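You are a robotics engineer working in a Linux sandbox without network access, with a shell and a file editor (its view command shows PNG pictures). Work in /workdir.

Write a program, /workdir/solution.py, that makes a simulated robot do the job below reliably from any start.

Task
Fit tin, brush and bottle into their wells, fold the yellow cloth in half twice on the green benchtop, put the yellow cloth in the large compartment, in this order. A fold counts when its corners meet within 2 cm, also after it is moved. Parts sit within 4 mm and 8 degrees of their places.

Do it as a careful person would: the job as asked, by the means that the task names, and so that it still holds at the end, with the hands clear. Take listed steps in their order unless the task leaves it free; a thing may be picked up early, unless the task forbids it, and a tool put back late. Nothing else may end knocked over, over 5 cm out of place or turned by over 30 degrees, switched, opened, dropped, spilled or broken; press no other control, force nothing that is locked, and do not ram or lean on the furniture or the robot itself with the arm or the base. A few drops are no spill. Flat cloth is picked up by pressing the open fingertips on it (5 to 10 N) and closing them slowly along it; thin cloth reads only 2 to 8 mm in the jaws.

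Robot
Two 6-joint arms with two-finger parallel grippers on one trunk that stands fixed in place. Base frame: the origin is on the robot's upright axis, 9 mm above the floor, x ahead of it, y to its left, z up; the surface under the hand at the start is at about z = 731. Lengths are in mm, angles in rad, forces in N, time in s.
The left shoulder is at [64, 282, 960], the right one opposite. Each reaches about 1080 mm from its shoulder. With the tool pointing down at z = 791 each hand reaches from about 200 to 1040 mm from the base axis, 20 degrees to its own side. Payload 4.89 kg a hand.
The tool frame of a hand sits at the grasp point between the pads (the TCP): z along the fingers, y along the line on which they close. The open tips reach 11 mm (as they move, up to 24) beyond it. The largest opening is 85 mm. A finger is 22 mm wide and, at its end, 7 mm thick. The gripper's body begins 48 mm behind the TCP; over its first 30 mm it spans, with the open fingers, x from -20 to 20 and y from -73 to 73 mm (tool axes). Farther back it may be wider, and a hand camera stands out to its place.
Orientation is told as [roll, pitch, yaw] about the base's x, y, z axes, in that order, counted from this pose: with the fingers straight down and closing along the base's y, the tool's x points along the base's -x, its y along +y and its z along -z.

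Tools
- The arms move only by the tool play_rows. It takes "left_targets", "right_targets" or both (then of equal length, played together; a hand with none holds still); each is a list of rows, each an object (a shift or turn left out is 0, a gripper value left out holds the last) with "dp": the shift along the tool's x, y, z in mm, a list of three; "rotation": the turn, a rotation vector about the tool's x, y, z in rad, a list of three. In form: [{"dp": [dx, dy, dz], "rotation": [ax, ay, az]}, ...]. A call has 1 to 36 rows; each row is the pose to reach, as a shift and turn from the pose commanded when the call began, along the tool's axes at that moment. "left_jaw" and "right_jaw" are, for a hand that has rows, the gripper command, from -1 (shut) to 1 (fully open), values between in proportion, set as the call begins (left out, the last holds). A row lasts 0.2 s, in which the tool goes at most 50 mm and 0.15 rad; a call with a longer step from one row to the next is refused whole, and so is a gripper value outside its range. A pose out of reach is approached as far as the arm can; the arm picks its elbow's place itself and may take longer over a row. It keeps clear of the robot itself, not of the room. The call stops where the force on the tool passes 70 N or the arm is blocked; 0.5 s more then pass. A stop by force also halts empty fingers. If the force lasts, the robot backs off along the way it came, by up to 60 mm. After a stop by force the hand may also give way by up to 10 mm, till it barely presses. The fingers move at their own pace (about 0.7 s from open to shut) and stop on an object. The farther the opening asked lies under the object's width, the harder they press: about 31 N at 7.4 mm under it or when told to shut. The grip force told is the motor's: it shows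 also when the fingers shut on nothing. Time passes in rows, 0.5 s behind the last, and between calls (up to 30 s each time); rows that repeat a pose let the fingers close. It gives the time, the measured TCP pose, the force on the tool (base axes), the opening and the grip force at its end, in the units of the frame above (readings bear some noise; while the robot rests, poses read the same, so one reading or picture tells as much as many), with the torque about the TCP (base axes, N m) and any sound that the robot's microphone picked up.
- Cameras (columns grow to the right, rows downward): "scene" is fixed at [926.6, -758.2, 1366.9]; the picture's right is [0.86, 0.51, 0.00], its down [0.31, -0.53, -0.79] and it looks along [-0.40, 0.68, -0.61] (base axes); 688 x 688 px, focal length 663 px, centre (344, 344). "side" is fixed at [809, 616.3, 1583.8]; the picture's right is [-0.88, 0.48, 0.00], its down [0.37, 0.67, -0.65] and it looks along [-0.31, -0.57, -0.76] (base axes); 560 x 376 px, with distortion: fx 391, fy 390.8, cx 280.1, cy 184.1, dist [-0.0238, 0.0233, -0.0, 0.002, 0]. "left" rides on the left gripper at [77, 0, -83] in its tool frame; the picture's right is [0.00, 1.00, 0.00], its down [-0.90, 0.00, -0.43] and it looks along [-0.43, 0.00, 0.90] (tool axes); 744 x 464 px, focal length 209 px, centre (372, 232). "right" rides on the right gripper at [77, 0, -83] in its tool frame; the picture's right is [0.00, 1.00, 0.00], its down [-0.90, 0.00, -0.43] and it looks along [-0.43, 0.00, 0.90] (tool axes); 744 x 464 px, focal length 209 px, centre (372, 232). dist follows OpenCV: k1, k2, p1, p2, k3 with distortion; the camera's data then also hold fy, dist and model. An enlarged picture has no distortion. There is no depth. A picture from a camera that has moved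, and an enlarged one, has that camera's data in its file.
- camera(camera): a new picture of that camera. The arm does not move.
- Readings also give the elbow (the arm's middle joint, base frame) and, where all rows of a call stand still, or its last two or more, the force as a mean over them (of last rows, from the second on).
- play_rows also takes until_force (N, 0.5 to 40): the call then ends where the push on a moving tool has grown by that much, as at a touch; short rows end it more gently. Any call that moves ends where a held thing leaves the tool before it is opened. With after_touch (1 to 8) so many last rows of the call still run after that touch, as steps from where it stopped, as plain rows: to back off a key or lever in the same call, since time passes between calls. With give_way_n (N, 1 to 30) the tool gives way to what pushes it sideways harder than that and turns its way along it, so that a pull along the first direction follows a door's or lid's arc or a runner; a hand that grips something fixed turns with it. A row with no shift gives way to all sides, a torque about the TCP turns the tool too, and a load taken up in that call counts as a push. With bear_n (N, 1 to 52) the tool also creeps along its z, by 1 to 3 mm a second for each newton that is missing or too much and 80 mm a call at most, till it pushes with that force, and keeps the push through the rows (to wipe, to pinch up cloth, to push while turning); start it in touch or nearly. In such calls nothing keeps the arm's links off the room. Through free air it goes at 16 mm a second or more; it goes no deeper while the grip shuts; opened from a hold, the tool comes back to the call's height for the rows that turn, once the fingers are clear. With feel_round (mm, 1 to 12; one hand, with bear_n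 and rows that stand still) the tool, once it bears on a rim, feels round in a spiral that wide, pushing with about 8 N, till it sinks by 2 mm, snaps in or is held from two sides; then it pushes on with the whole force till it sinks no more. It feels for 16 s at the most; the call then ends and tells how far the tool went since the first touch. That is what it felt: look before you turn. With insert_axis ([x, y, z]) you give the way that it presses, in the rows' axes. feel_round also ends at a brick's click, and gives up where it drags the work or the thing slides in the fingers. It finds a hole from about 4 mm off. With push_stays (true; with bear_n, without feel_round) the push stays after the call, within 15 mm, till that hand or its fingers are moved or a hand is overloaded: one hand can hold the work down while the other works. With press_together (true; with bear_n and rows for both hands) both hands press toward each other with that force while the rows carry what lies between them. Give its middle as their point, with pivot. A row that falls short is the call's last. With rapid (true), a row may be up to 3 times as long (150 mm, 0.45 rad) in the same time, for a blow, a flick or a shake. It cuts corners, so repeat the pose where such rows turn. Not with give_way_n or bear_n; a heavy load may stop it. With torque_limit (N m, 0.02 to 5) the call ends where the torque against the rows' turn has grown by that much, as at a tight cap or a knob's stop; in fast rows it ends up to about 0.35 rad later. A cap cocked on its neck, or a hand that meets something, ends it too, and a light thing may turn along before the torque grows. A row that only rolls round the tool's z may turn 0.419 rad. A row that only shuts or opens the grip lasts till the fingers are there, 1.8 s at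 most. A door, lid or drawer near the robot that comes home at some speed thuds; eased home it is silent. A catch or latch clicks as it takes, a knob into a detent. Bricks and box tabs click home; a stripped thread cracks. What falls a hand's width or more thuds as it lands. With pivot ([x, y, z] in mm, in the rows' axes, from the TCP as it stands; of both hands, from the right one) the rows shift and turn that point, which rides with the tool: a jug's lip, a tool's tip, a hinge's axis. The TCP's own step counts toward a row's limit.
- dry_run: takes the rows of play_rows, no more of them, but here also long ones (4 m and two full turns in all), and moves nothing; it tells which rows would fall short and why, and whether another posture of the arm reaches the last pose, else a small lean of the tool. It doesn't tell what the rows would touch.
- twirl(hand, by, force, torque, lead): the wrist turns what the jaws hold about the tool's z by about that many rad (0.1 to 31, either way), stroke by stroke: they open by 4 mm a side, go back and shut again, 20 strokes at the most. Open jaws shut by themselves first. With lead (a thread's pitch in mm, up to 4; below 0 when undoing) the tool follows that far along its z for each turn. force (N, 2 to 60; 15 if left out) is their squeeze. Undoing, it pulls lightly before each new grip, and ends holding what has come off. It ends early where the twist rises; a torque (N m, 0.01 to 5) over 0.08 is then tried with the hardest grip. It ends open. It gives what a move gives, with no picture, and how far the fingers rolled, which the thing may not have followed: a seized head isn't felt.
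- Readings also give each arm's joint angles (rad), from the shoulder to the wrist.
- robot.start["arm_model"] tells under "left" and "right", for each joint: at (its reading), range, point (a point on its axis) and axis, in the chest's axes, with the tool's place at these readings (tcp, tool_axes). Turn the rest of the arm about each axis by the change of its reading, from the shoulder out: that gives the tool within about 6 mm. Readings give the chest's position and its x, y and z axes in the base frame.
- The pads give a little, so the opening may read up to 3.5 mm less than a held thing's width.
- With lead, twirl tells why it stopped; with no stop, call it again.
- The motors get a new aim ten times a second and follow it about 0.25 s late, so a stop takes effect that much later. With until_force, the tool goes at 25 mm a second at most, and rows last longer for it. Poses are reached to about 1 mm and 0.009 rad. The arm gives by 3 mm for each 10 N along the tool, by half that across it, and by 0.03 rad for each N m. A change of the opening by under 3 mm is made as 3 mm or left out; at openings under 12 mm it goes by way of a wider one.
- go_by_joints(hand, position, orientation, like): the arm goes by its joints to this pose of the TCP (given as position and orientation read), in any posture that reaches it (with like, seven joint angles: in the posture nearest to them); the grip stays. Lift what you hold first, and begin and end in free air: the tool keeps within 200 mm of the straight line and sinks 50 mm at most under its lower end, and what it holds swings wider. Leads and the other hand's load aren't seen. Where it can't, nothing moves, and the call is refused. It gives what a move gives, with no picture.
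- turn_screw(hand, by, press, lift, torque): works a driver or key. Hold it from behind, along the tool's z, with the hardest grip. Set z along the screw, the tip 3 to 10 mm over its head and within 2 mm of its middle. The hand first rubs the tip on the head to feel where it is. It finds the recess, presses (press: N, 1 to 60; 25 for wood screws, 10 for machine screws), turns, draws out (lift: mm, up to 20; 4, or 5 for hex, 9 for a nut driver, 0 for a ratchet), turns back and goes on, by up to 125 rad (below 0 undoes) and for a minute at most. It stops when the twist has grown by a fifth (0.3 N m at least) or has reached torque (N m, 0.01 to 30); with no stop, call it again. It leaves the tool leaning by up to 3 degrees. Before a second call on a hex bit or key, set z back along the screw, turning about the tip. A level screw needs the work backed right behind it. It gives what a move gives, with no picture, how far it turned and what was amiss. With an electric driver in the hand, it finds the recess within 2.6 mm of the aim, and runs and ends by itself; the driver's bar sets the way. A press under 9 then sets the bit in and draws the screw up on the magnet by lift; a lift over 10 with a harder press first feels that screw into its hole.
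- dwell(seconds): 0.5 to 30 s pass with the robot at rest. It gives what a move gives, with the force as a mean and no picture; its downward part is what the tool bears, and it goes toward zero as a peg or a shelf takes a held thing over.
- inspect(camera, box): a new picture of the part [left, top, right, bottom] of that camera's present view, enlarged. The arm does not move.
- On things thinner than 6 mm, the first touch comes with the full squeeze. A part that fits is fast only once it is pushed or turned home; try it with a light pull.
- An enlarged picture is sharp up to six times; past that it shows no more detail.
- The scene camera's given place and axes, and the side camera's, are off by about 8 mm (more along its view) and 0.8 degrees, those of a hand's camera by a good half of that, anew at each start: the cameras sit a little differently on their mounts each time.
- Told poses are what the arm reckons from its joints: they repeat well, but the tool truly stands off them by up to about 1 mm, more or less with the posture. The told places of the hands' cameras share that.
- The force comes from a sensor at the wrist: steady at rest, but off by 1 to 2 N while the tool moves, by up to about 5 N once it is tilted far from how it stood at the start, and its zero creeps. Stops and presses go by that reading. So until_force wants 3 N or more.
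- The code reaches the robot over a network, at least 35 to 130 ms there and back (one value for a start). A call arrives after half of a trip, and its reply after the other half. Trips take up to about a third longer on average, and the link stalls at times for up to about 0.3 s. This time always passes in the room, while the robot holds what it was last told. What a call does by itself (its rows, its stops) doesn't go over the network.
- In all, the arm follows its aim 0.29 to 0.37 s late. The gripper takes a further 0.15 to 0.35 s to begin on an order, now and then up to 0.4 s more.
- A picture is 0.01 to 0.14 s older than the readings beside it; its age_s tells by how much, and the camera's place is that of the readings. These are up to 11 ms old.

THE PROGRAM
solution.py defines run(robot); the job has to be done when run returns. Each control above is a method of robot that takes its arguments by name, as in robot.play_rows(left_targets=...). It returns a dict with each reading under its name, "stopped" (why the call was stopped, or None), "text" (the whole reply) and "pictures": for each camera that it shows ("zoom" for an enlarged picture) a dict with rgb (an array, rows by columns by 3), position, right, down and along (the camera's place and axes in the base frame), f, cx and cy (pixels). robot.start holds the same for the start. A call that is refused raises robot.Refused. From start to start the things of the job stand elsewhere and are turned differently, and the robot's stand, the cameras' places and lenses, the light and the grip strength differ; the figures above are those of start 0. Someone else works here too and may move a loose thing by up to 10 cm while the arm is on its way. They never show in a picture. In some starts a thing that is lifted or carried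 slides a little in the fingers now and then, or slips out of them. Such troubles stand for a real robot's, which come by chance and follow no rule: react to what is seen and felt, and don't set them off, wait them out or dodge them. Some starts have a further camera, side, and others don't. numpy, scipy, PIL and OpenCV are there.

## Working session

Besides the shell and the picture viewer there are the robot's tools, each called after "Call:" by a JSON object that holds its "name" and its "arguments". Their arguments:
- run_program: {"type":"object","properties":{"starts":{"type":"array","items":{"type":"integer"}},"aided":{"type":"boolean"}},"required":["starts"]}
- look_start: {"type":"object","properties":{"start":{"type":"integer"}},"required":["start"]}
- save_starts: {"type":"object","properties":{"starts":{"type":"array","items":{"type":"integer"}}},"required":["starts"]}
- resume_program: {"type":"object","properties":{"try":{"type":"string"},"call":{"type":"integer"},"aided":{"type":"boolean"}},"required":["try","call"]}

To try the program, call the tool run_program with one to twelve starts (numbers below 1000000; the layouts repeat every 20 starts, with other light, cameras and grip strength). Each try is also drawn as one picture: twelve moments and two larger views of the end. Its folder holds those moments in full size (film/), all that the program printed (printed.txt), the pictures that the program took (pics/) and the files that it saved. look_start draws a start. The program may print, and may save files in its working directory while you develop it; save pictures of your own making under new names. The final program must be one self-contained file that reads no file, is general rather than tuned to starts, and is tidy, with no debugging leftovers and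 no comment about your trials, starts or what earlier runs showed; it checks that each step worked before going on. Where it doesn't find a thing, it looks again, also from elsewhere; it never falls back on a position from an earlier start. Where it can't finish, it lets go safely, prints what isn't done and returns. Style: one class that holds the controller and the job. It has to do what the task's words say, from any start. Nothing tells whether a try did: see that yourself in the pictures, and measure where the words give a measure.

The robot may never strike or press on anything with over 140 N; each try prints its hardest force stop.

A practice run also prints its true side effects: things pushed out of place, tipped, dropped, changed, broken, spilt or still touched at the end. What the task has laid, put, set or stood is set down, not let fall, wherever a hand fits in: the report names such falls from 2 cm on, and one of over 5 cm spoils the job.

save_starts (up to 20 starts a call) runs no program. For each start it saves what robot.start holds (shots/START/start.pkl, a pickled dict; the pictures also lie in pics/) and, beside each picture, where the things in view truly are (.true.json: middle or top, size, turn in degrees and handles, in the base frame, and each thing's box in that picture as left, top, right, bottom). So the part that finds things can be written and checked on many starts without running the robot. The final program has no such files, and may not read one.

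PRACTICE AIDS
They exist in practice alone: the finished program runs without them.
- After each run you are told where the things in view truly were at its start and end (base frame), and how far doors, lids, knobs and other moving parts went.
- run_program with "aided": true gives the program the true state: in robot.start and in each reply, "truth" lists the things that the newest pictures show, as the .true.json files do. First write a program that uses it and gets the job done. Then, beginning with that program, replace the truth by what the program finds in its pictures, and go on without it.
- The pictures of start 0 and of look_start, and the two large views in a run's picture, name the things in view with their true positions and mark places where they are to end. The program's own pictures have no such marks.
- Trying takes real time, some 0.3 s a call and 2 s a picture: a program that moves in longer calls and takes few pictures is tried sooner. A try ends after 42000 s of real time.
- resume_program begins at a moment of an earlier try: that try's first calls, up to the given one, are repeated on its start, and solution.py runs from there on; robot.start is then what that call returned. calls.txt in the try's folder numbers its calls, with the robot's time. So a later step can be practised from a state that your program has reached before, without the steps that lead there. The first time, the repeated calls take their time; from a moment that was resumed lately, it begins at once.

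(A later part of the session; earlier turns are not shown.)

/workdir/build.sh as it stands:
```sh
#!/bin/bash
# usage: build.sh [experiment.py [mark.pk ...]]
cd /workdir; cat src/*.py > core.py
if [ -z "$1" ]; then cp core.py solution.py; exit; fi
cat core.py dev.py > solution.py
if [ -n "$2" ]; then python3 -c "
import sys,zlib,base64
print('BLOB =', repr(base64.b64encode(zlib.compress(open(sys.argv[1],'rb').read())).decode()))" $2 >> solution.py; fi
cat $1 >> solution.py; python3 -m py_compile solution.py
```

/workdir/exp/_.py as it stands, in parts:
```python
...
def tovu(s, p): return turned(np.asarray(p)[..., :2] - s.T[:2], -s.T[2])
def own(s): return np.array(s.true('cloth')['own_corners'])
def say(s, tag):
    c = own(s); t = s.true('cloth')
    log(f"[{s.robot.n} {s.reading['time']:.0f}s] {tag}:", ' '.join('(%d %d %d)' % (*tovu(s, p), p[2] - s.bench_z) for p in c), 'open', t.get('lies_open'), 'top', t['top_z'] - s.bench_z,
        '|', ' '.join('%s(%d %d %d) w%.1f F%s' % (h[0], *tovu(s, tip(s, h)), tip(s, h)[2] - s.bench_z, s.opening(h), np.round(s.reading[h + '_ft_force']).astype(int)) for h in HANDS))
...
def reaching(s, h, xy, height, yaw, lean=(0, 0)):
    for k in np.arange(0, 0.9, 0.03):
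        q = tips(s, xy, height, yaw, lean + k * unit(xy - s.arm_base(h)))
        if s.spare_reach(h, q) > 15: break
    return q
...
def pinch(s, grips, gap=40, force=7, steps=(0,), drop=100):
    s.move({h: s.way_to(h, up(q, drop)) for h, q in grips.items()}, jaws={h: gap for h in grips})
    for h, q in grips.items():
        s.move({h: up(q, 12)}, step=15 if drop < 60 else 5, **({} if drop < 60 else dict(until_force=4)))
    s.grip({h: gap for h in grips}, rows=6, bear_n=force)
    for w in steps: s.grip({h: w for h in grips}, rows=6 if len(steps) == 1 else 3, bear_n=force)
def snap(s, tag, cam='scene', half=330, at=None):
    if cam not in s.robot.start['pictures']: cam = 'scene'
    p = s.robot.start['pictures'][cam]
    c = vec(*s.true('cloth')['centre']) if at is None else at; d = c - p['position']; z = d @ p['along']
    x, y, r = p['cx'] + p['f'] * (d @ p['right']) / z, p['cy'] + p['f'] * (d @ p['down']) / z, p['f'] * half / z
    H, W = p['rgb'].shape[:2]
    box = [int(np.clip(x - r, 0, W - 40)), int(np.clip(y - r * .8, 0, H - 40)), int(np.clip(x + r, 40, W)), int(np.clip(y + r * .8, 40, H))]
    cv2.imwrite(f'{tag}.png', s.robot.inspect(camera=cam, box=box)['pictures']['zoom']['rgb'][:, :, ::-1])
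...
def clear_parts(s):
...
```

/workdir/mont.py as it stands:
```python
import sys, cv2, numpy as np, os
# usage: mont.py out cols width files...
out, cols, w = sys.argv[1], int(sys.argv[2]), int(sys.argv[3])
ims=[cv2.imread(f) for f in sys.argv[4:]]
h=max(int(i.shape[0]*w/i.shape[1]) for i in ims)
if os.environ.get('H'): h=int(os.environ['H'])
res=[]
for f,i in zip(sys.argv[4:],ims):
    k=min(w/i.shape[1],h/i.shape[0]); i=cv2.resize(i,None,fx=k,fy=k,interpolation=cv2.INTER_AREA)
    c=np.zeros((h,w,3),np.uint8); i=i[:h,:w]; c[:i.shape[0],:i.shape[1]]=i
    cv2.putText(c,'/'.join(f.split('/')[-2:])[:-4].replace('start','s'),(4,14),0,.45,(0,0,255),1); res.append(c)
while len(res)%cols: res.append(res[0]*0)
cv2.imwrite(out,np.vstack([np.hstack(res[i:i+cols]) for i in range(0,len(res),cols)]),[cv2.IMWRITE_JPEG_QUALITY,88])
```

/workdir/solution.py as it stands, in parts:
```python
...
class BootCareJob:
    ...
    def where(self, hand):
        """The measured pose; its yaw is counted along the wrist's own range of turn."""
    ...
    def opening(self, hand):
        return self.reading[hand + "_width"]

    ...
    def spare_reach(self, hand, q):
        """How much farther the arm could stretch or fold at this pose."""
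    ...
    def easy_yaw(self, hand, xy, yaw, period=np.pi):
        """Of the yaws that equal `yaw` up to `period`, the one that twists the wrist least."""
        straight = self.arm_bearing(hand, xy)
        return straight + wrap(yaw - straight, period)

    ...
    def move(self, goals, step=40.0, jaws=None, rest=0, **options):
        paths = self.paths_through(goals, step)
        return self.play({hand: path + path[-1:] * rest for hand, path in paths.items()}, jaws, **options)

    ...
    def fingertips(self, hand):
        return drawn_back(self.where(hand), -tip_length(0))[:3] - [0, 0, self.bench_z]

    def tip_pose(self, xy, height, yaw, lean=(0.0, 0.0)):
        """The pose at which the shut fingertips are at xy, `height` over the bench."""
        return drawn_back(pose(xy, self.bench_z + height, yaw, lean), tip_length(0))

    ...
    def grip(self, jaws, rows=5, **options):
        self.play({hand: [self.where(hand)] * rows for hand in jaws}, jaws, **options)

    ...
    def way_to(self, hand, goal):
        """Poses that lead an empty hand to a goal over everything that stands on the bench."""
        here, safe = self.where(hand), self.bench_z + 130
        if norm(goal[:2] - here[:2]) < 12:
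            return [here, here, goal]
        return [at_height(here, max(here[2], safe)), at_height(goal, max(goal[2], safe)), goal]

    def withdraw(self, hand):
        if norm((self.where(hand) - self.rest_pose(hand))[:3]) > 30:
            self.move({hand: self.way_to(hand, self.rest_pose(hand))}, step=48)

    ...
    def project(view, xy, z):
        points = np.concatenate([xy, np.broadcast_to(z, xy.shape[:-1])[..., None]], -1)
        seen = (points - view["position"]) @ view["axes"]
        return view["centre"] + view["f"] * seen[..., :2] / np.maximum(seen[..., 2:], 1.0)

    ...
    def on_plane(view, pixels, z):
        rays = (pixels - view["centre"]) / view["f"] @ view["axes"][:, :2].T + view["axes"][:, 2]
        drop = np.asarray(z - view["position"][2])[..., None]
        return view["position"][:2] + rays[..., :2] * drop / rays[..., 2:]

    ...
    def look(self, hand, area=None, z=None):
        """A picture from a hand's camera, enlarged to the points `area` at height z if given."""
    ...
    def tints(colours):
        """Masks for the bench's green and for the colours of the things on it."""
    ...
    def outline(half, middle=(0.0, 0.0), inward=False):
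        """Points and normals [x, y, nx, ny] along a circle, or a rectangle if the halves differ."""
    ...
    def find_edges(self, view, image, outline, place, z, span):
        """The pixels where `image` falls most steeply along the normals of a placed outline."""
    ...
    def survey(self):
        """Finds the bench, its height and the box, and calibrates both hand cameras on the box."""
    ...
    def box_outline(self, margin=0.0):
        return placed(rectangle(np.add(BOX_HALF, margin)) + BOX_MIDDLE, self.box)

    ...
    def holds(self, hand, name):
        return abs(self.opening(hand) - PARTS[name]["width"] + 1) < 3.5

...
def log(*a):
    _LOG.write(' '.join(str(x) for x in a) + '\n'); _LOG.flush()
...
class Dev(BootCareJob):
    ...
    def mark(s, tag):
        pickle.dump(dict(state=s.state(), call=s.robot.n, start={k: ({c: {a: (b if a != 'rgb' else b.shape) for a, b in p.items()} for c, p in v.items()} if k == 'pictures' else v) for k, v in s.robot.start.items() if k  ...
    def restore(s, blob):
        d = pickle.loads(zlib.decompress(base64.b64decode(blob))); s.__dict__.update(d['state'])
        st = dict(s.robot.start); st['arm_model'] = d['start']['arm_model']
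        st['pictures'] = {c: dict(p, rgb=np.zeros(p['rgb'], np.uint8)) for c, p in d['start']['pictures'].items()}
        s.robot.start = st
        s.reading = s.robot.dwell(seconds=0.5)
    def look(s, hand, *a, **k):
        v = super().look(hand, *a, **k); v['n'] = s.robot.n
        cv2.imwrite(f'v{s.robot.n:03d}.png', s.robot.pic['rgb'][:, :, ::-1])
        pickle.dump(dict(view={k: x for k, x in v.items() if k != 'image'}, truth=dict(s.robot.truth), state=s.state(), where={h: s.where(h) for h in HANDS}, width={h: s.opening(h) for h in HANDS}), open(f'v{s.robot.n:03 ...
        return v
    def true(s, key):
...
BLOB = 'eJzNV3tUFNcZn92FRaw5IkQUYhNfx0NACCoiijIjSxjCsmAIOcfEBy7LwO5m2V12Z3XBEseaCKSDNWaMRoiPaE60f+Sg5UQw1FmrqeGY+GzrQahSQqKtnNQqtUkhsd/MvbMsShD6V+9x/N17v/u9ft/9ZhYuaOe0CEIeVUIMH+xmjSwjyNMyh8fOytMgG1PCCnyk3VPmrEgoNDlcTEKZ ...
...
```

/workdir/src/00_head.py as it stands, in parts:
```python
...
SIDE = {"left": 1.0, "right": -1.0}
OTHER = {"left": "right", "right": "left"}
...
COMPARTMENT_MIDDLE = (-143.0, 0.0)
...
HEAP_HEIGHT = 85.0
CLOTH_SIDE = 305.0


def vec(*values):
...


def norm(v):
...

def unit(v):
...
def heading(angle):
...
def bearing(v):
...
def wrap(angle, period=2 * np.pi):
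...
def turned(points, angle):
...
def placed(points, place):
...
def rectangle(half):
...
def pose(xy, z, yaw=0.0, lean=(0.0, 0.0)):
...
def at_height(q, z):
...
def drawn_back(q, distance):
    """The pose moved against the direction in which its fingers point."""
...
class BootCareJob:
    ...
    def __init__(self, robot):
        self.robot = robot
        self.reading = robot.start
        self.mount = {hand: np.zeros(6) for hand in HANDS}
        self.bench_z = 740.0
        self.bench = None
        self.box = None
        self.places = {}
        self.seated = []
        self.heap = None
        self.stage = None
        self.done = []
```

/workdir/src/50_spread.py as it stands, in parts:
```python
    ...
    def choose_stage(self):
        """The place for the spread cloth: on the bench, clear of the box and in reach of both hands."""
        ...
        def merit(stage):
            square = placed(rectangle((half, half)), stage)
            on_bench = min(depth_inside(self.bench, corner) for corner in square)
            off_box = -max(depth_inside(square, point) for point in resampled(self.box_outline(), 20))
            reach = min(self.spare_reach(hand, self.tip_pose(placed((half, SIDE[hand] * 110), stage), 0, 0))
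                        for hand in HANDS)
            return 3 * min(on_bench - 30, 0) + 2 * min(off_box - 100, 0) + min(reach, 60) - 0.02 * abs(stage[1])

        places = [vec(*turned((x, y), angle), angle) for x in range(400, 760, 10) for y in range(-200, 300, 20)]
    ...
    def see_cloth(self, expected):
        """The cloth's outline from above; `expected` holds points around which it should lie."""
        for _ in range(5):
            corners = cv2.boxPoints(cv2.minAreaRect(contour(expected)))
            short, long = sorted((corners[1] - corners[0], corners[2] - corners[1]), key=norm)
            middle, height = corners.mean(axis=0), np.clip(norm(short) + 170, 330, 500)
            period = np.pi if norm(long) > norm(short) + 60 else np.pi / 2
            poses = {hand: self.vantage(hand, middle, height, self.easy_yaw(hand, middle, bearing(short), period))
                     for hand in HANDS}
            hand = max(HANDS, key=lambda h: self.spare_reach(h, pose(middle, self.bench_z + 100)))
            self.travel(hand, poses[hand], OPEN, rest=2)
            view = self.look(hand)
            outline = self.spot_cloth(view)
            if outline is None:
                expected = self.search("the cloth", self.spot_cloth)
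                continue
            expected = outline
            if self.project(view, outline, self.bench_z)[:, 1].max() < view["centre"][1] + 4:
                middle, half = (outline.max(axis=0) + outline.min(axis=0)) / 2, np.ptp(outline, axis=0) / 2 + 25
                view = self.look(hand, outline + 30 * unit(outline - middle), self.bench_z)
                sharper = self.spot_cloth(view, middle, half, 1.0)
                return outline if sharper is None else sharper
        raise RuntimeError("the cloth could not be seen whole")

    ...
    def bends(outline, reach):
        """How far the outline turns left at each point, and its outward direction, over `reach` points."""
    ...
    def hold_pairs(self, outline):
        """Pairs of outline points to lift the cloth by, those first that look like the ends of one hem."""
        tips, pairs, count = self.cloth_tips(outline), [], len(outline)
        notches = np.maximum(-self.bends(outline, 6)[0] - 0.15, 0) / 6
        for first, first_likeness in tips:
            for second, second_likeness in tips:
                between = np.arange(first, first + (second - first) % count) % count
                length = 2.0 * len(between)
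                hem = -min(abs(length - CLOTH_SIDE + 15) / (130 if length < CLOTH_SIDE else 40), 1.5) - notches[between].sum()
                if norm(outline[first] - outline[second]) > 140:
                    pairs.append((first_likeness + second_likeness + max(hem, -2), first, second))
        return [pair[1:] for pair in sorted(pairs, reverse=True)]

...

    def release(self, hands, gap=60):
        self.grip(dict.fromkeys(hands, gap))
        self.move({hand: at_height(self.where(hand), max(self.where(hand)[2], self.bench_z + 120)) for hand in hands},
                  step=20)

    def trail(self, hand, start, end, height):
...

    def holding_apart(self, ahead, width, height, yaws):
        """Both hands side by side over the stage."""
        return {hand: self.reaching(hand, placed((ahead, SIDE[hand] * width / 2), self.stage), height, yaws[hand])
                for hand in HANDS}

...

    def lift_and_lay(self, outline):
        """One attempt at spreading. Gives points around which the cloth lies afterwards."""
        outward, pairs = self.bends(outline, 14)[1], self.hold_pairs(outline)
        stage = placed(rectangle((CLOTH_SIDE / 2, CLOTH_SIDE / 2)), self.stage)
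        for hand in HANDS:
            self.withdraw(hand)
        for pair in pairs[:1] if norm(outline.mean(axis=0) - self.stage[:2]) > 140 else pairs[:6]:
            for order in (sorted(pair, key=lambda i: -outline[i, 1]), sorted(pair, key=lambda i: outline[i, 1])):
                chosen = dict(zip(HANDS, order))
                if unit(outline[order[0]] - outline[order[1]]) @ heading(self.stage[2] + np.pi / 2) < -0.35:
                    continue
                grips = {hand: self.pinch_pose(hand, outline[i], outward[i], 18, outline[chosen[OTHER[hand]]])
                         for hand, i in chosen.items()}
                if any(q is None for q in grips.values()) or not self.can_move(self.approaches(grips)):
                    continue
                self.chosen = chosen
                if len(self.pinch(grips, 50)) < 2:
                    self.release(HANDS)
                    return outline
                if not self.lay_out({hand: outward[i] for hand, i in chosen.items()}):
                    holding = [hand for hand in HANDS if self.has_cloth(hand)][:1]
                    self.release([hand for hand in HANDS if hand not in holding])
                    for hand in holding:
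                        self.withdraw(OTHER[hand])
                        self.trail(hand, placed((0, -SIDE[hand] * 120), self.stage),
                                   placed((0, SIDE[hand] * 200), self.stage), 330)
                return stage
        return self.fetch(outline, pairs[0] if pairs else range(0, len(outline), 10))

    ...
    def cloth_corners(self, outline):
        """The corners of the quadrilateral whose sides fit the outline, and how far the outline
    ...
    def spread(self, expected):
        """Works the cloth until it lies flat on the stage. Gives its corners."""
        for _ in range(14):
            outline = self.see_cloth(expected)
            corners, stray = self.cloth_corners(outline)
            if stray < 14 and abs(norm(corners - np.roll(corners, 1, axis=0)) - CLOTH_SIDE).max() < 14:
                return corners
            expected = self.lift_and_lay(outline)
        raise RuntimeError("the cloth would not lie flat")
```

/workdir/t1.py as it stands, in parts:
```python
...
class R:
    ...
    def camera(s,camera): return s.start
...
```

View /workdir/view/m.jpg

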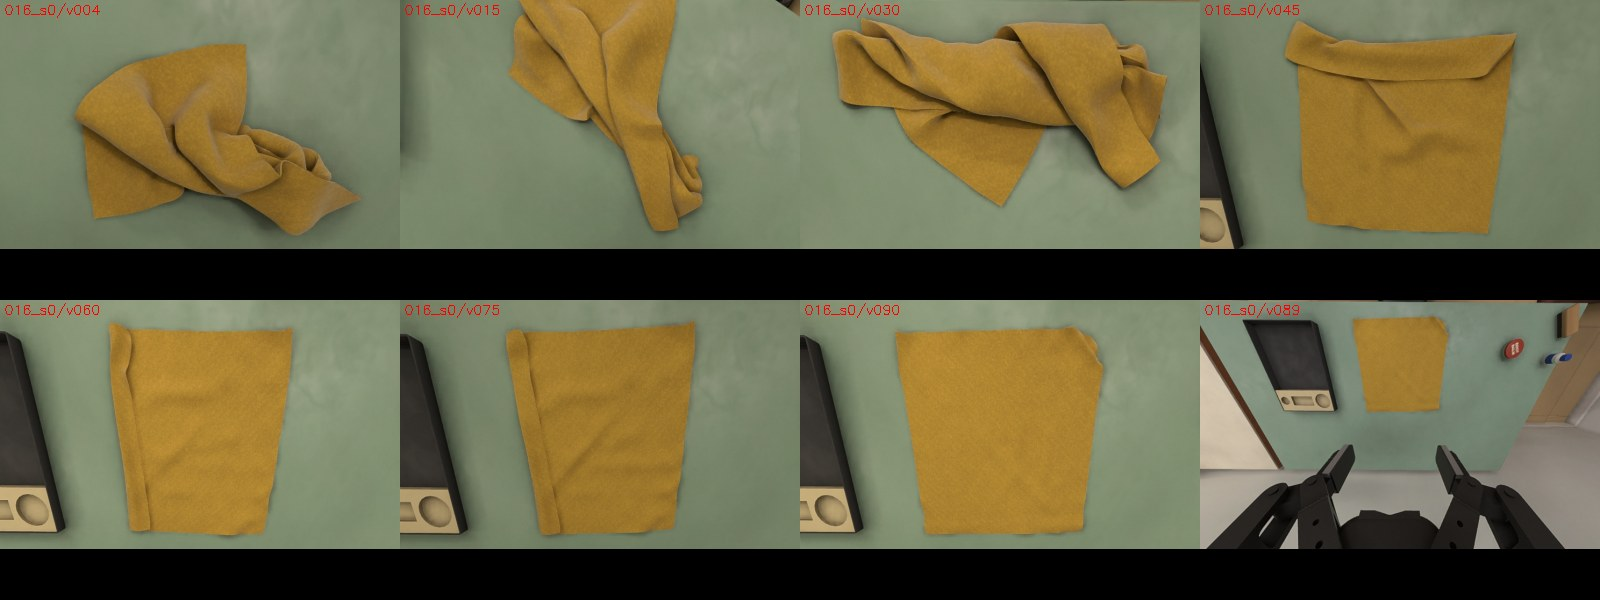

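```bash
cd /workdir; python3 - <<'E'
f='src/50_spread.py'; t=open(f).read()
def rep(a,b):
    global t
    assert a in t, a
    t=t.replace(a,b)
rep('''            reach = min(self.spare_reach(hand, self.tip_pose(placed((half, SIDE[hand] * 110), stage), 0, 0))
                        for hand in HANDS)
            return 3 * min(on_bench - 30, 0) + 2 * min(off_box - 100, 0) + min(reach, 60) - 0.02 * abs(stage[1])
''','''            reach = min(self.spare_reach(hand, self.tip_pose(placed((ahead, SIDE[hand] * 130), stage), 0, 0, lean))
                        for hand in HANDS for ahead, lean in ((half, (0, 0)), (-half, LAYING_LEAN * heading(angle))))
            return 3 * min(on_bench - 30, 0) + min(2 * (off_box - 100), 0.1 * (100 - off_box)) + min(reach, 60)
''')
rep('''            expected = outline
            if self.project(view, outline, self.bench_z)[:, 1].max() < view["centre"][1] + 4:
''','''            expected = outline
            pixels = self.project(view, outline, self.bench_z) / view["centre"]
            if pixels.min() > 0.03 and pixels[:, 0].max() < 1.97 and pixels[:, 1].max() < 1.02:
''')
rep('''                hem = -min(abs(length - CLOTH_SIDE + 15) / (130 if length < CLOTH_SIDE else 40), 1.5) - notches[between].sum()
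                if norm(outline[first] - outline[second]) > 140:
                    pairs.append((first_likeness + second_likeness + max(hem, -2), first, second))
''','''                hem = np.interp(length - CLOTH_SIDE, [-150, -40, -8, 15, 70], [-1.5, -0.6, 0, 0, -1.5])
                hem = max(hem - notches[between].sum(), -2)
                repeated = all(norm(outline[[first, second]] - spot).min() < 60 for spot in self.let_go_at)
                if norm(outline[first] - outline[second]) > 140:
                    pairs.append((first_likeness + second_likeness + hem - 0.7 * repeated, first, second))
''')
rep('''        self.grip(dict.fromkeys(hands, gap))
        self.move({hand: at_height(self.where(hand), max(self.where(hand)[2], self.bench_z + 120)) for hand in hands},
                  step=20)
''','''        """Opens the jaws a little and draws the fingers off the cloth."""
        self.grip(dict.fromkeys(hands, 24))
        clear = {hand: drawn_back(self.where(hand), 50) for hand in hands}
        self.move({hand: [q, pose(q, max(q[2], self.bench_z + 130), q[3])] for hand, q in clear.items()}, step=15)
''')
rep("def release(self, hands, gap=60):","def release(self, hands):")
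a=t.index("    def holding_apart"); b=t.index("    def lift_and_lay")
t=t[:a]+'''    def holding_apart(self, ahead, width, height, yaws, laid=0.0):
        """Both hands over the stage, pointing along the diagonals of a cloth that hangs from its
        corners or, as `laid` goes to 1, lies ahead of them."""
        return {hand: self.reaching(hand, placed((ahead, SIDE[hand] * width / 2), self.stage), height,
                                    yaws[hand] - SIDE[hand] * laid * np.pi / 4,
                                    LAYING_LEAN * heading(self.stage[2] - SIDE[hand] * (2 - laid) * np.pi / 4))
                for hand in HANDS}

    def lay_out(self):
        """Lifts the cloth in both hands, draws it taut, and lays it on the stage. Tells whether both kept hold."""
        half, start = CLOTH_SIDE / 2, {hand: self.fingertips(hand)[:2] for hand in HANDS}
        width = max(norm(start["left"] - start["right"]) - 10, 150)
        swing = wrap(self.stage[2] + np.pi / 2 - bearing(start["left"] - start["right"]))
        yaws = {hand: self.where(hand)[3] + swing for hand in HANDS}
        yaws = {hand: yaw + wrap(self.stage[2] + np.pi / 2 - yaw, np.pi) for hand, yaw in yaws.items()}
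        lifted = {hand: self.reaching(hand, start[hand], 130, self.where(hand)[3]) for hand in HANDS}
        hung = self.holding_apart(half + 15, width, 335, yaws)
        if self.move({hand: [lifted[hand], hung[hand]] for hand in HANDS}, step=25, rest=2):
            self.move(self.holding_apart(half + 15, 1.4 * CLOTH_SIDE, 335, yaws), step=5, until_force=3.5)
        if not all(map(self.has_cloth, HANDS)):
            return False
        width = norm(self.fingertips("left") - self.fingertips("right")) - 8
        stops = [self.holding_apart(ahead, width, height, yaws, laid) for ahead, height, laid in (
            (half + 15, 300, 0), (half - 40, 225, 0.1), (55 - half, 40, 0.9), (20 - half, 15, 1))]
        if not self.move({hand: [stop[hand] for stop in stops] for hand in HANDS}, step=25):
            return False
        self.let_go_at = [self.fingertips(hand)[:2] for hand in HANDS]
        self.release(HANDS)
        return True

'''+t[b:]
rep("self.lay_out({hand: outward[i] for hand, i in chosen.items()})","self.lay_out()")
rep('''        """One attempt at spreading. Gives points around which the cloth lies afterwards."""
        outward, pairs = self.bends(outline, 14)[1], self.hold_pairs(outline)
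''','''        """One attempt at spreading. Gives points around which the cloth lies afterwards."""
        outward, pairs = self.bends(outline, 14)[1], self.hold_pairs(outline)
        self.let_go_at = [vec(0, 0)]
''')
rep('''            if stray < 14 and abs(norm(corners - np.roll(corners, 1, axis=0)) - CLOTH_SIDE).max() < 14:
                return corners
''','''            corners = corners[np.argsort(wrap(bearing((corners - corners.mean(axis=0)).T) - self.stage[2]))]
            on_stage = norm(corners - placed(rectangle((CLOTH_SIDE / 2,) * 2), self.stage)).max() < 70
            if on_stage and stray < 12 and abs(norm(corners - np.roll(corners, 1, axis=0)) - CLOTH_SIDE - 4).max() < 10:
                return corners
''')
rep('''Gives its corners."""
        for _ in range(14)''','''Gives its corners: near right, far right,
        far left, near left."""
        for _ in range(14)''')
open(f,'w').write(t)
f='src/00_head.py'; t=open(f).read()
rep("CLOTH_SIDE = 305.0\n","CLOTH_SIDE = 305.0\nLAYING_LEAN = 0.7\n")
rep("        self.stage = None\n","        self.stage = None\n        self.let_go_at = [vec(0, 0)]\n")
open(f,'w').write(t)
E
cat > src/60_fold.py <<'E'

    # ------------------------------------------------------ folding the cloth

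    def edge_shift(self, view, start, end, outward):
        """How far the cloth's rim lies beyond the line from start to end, or None if it is not seen there."""
        line = np.column_stack([np.linspace(start, end, 15), np.tile(outward, (15, 1))])
        yellowness, z, shift = self.tints(view["image"])["yellowness"], self.bench_z + 2, 0.0
        for span in (28, 8):
            edges = self.find_edges(view, yellowness, line, vec(*(shift * outward), 0), z, span)
            shifts = (self.on_plane(view, edges, z) - line[:, :2]) @ outward
            shift = np.median(shifts)
        inside, outside = (np.median(ndimage.map_coordinates(
            yellowness, self.project(view, line[:, :2] + (shift + way) * outward, z).T[::-1], order=1)) for way in (-6, 6))
        return shift if inside - outside > 0.3 and np.median(abs(shifts - shift)) < 2.5 else None

    def see_corner(self, hand, corner, first, second):
        """Measures a corner of the cloth, whose rims run along `first` and `second`, with a hand's camera."""
        view = self.look(hand, rectangle((115, 115)) + corner + 25 * (first + second), self.bench_z)
        shifts = [self.edge_shift(view, corner + 35 * along, corner + 80 * along, -inward)
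                  for along, inward in ((first, second), (second, first))]
        return None if None in shifts else corner - shifts[0] * second - shifts[1] * first

    def fold_over(self, holds, gap, overshoot):
        """Folds the cloth. For each hand `holds` has the corner that it carries, the corner to lay it on,
        the direction from both into the cloth, and how far in the hand takes hold.
        Tells whether the cloth was folded; if not, it is left lying."""
        grips, ways = {}, {}
        for hand, (corner, target, inward, inset) in holds.items():
            ways[hand] = unit(target - corner)
            across = turned(ways[hand], np.pi / 2)
            yaw = self.easy_yaw(hand, corner, bearing(across * (across @ inward)), 2 * np.pi)
            grips[hand] = self.reaching(hand, corner + inset * inward + 13 * ways[hand], 0, yaw, across=across)
        if len(holds) == 1:
            self.withdraw(OTHER[next(iter(holds))])
        self.move({hand: self.way_to(hand, drawn_back(q, 100)) for hand, q in grips.items()},
                  jaws=dict.fromkeys(grips, gap), rest=2)
        for hand, (corner, _, inward, _) in holds.items():
            seen = self.see_corner(hand, corner, ways[hand], inward)
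            if seen is None or norm(seen - corner) > 12:
                return False
        if len(self.pinch(grips, gap)) < len(grips):
            self.release(list(grips))
            return False
        starts = {hand: self.fingertips(hand)[:2] for hand in holds}

        def arc(hand, end, stops):
            span = end - starts[hand]
            return [self.reaching(hand, starts[hand] + share * span, height + lift * norm(span), grips[hand][3],
                                  -lean * LAYING_LEAN * ways[hand]) for share, height, lift, lean in stops]

        self.move({hand: arc(hand, target + inset * inward - 25 * ways[hand],
                             ((0.03, 25, 0, 0), (0.3, 0, 0.36, 0), (0.5, 0, 0.42, 0), (0.6, 0, 0.38, 0)))
                   for hand, (_, target, inward, inset) in holds.items()}, step=20, rest=2)
        ends = {}
        for hand, (corner, target, inward, inset) in holds.items():
            seen = self.see_corner(hand, target - 10 * ways[hand], -ways[hand], inward)
            seen = target - 10 * ways[hand] if seen is None else seen
            flap = norm(target - corner) - (seen - starts[hand]) @ ways[hand]
            ends[hand] = seen + inset * inward - (flap + overshoot) * ways[hand]
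            self.dev_note(hand, seen, flap)
        self.move({hand: arc(hand, end, ((0.75, 0, 0.28, 0.4), (0.92, 40, 0, 0.9), (1, 17, 0, 1)))
                   for hand, end in ends.items()}, step=15, rest=1)
        self.release(list(grips))
        return True

    def fold_first(self, corners):
        """Lays the far hem on the near one with both hands."""
        near_right, far_right, far_left, near_left = corners
        leftward = unit(far_left + near_left - far_right - near_right)
        return self.fold_over(dict(left=(far_left, near_left, -leftward, 25),
                                   right=(far_right, near_right, leftward, 25)), 40, 2)

    def fold_second(self, corners):
        """Lays the strip's right end on its left one."""
        near_right, far_right, far_left, near_left = corners
        ahead = unit(turned(near_left + far_left - near_right - far_right, -np.pi / 2))
        return self.fold_over(dict(left=(near_right, near_left, ahead, 65)), 40, 4)

    def see_folded(self, expected):
        """The corners of the folded cloth, in the order in which `spread` gives them."""
        corners, stray = self.cloth_corners(self.see_cloth(expected))
        return corners[np.argsort(wrap(bearing((corners - corners.mean(axis=0)).T) - self.stage[2]))], stray

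    def stow(self, corners):
        """Takes the folded cloth by its spine and draws it over the rim into the large compartment."""
        spine, leftward = (corners[0] + corners[1]) / 2, unit(corners[2] + corners[3] - corners[0] - corners[1])
        yaw = self.easy_yaw("right", spine, bearing(leftward) + np.pi / 2)
        if not self.pinch({"right": self.reaching("right", spine + 14 * leftward, 0, yaw)}, 50):
            self.release(["right"])
            return False
        middle, inward = placed(COMPARTMENT_MIDDLE, self.box), heading(self.box[2] - np.pi / 2)
        turn = wrap(bearing(-inward) - bearing(leftward))
        self.move({"right": [self.tip_pose(spine, 25, yaw)] + [
            self.tip_pose(middle + along * inward, height, yaw + turn)
            for along, height in ((-150, 48), (-40, 48), (10, 30), (55, 18))]}, step=15, rest=1)
        self.release(["right"])
        return True
E
cat > exp/s2.py <<'E'
def gaps(s):
    c = own(s); D = norm(c[:, None] - c[None]); return sorted(round(D[i, j]) for i in range(4) for j in range(i))
def clog(name):
    f = getattr(Dev, name)
    def g(s, *a, **k):
        if name == 'pinch' and getattr(s, 'chosen', None):
            c = own(s); s.picks = ' '.join('%s%d:%d' % (h[0], int(norm(c[:, :2] - s.last[i]).argmin()), int(norm(c[:, :2] - s.last[i]).min())) for h, i in s.chosen.items()); s.chosen = None
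        if name == 'release' and getattr(s, 'folding', 0): say(s, 'down'); snap(s, f'd{s.robot.n:03d}', half=180)
        r = f(s, *a, **k)
        if name == 'see_cloth':
            s.last = r; s.k = getattr(s, 'k', 0) + 1; pickle.dump(dict(outline=r, own=own(s), z=s.bench_z, view=s.robot.n, stage=s.stage, open=s.true('cloth')['lies_open'], let_go_at=s.let_go_at), open(f'o{s.k:02d}.pk', 'wb'))
            cs, stray = s.cloth_corners(r)
            log(f"SEE [{s.robot.n} {s.reading['time']:.0f}s]", ' '.join('(%d %d %d)' % (*tovu(s, p), p[2] - s.bench_z) for p in own(s)), 'open', s.true('cloth')['lies_open'], 'quad', norm(cs - np.roll(cs, 1, 0)).round(), 'stray %.0f' % stray, gaps(s) if getattr(s, 'folding', 0) else '')
        elif name == 'pinch':
            if getattr(s, 'folding', 0): say(s, name)
            else: log('  pinch', s.picks, [s.opening(h) for h in a[0]])
        elif name == 'lay_out': log('  lay_out', r, np.round(norm(s.let_go_at[0] - s.let_go_at[-1])))
        elif name == 'trail': log('  trail')
        elif name == 'see_corner':
            c = own(s)[:, :2]; log('  corner', a[0], None if r is None else (tovu(s, r) - tovu(s, c[norm(c - r).argmin()])).round(1), 'view', s.robot.n)
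        return r
    setattr(Dev, name, g)
for n in ('see_cloth', 'pinch', 'lay_out', 'trail', 'release', 'see_corner'): clog(n)
Dev.dev_note = lambda s, h, seen, flap: log('  flap', h, round(flap, 1)) or say(s, 'mid')
def begin(s):
    t = s.true('benchtop'); s.T = vec(*t['top'][:2], np.radians(t['yaw'] + 90))
    s.survey(); clear_parts(s); s.choose_stage(); log('stage', tovu(s, s.stage)); s.mark('parts')
def folds(s, corners):
    s.folding = 1
    log('FOLD1', s.fold_first(corners)); corners, _ = s.see_folded(corners); s.corners = corners; s.mark('once')
    log('FOLD2', s.fold_second(corners)); corners, _ = s.see_folded(corners); s.corners = corners; s.mark('twice')
    log('STOW', s.stow(corners)); s.see_cloth(s.box_outline())
@guarded
def run(s):
    s.restore(BLOB) if 'BLOB' in globals() else begin(s)
    s.corners = s.spread(s.heap); s.mark('flat')
    folds(s, s.corners)
E
cat exp/cl.py exp/s2.py > exp/_.py; ./build.sh exp/_.py runs/016_start0/../014_start0/mark_parts.pk; sed -i 's/^    s.corners = s.spread(s.heap); s.mark(.flat.)/    s.corners = s.spread(placed(rectangle((150, 150)), s.stage)); s.mark("flat")/' solution.py; tail -4 solution.py; tail -2 runs/016_start0/calls.txt
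```

```text
def run(s):
    s.restore(BLOB) if 'BLOB' in globals() else begin(s)
    s.corners = s.spread(placed(rectangle((150, 150)), s.stage)); s.mark("flat")
    folds(s, s.corners)
129 360.7 s camera
130 360.9 s inspect
```

Call:
{"name": "resume_program", "arguments": {"try": "016_start0", "call": 130, "aided": true}}

```text
start 0: the program ran to its end; ended at 1026 s after 212 calls; force stops 0; side effects: none; picture: runs/017_start0/film.png
truly, at the start (base frame, mm): red balm tin middle [557.0, 405.0, 743.0], turned 30.0 degrees; boot brush middle [581.0, 296.0, 745.0], turned 75.0 degrees; small oil bottle middle [532.0, 163.0, 764.0], turned -27.0 degrees; yellow cloth middle [764.0, 230.0, 752.0], its own corners [[713.0, 371.0, 736.0], [737.0, 219.0, 731.0], [889.0, 146.0, 731.0], [675.0, 188.0, 731.0]], 28% lying open; green benchtop top [816.0, -4.0, 731.0], turned -86.0 degrees; large compartment top [644.0, -351.0, 735.0], turned -86.0 degrees; black care box middle [684.0, -348.0, 746.0], turned -86.0 degrees
truly, at the end (base frame, mm): red balm tin middle [557.0, 405.0, 743.0], turned 30.0 degrees; boot brush middle [476.0, 543.0, 745.0], turned 35.0 degrees; small oil bottle middle [576.0, 549.0, 764.0], turned 20.0 degrees; yellow cloth middle [590.0, -37.0, 735.0], its own corners [[804.0, -123.0, 731.0], [510.0, -126.0, 736.0], [486.0, 131.0, 731.0], [541.0, -100.0, 738.0]], 48% lying open; green benchtop top [816.0, -4.0, 731.0], turned -86.0 degrees; large compartment top [644.0, -351.0, 735.0], turned -86.0 degrees; black care box middle [684.0, -348.0, 746.0], turned -86.0 degrees
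RuntimeError: the cloth would not lie flat
```

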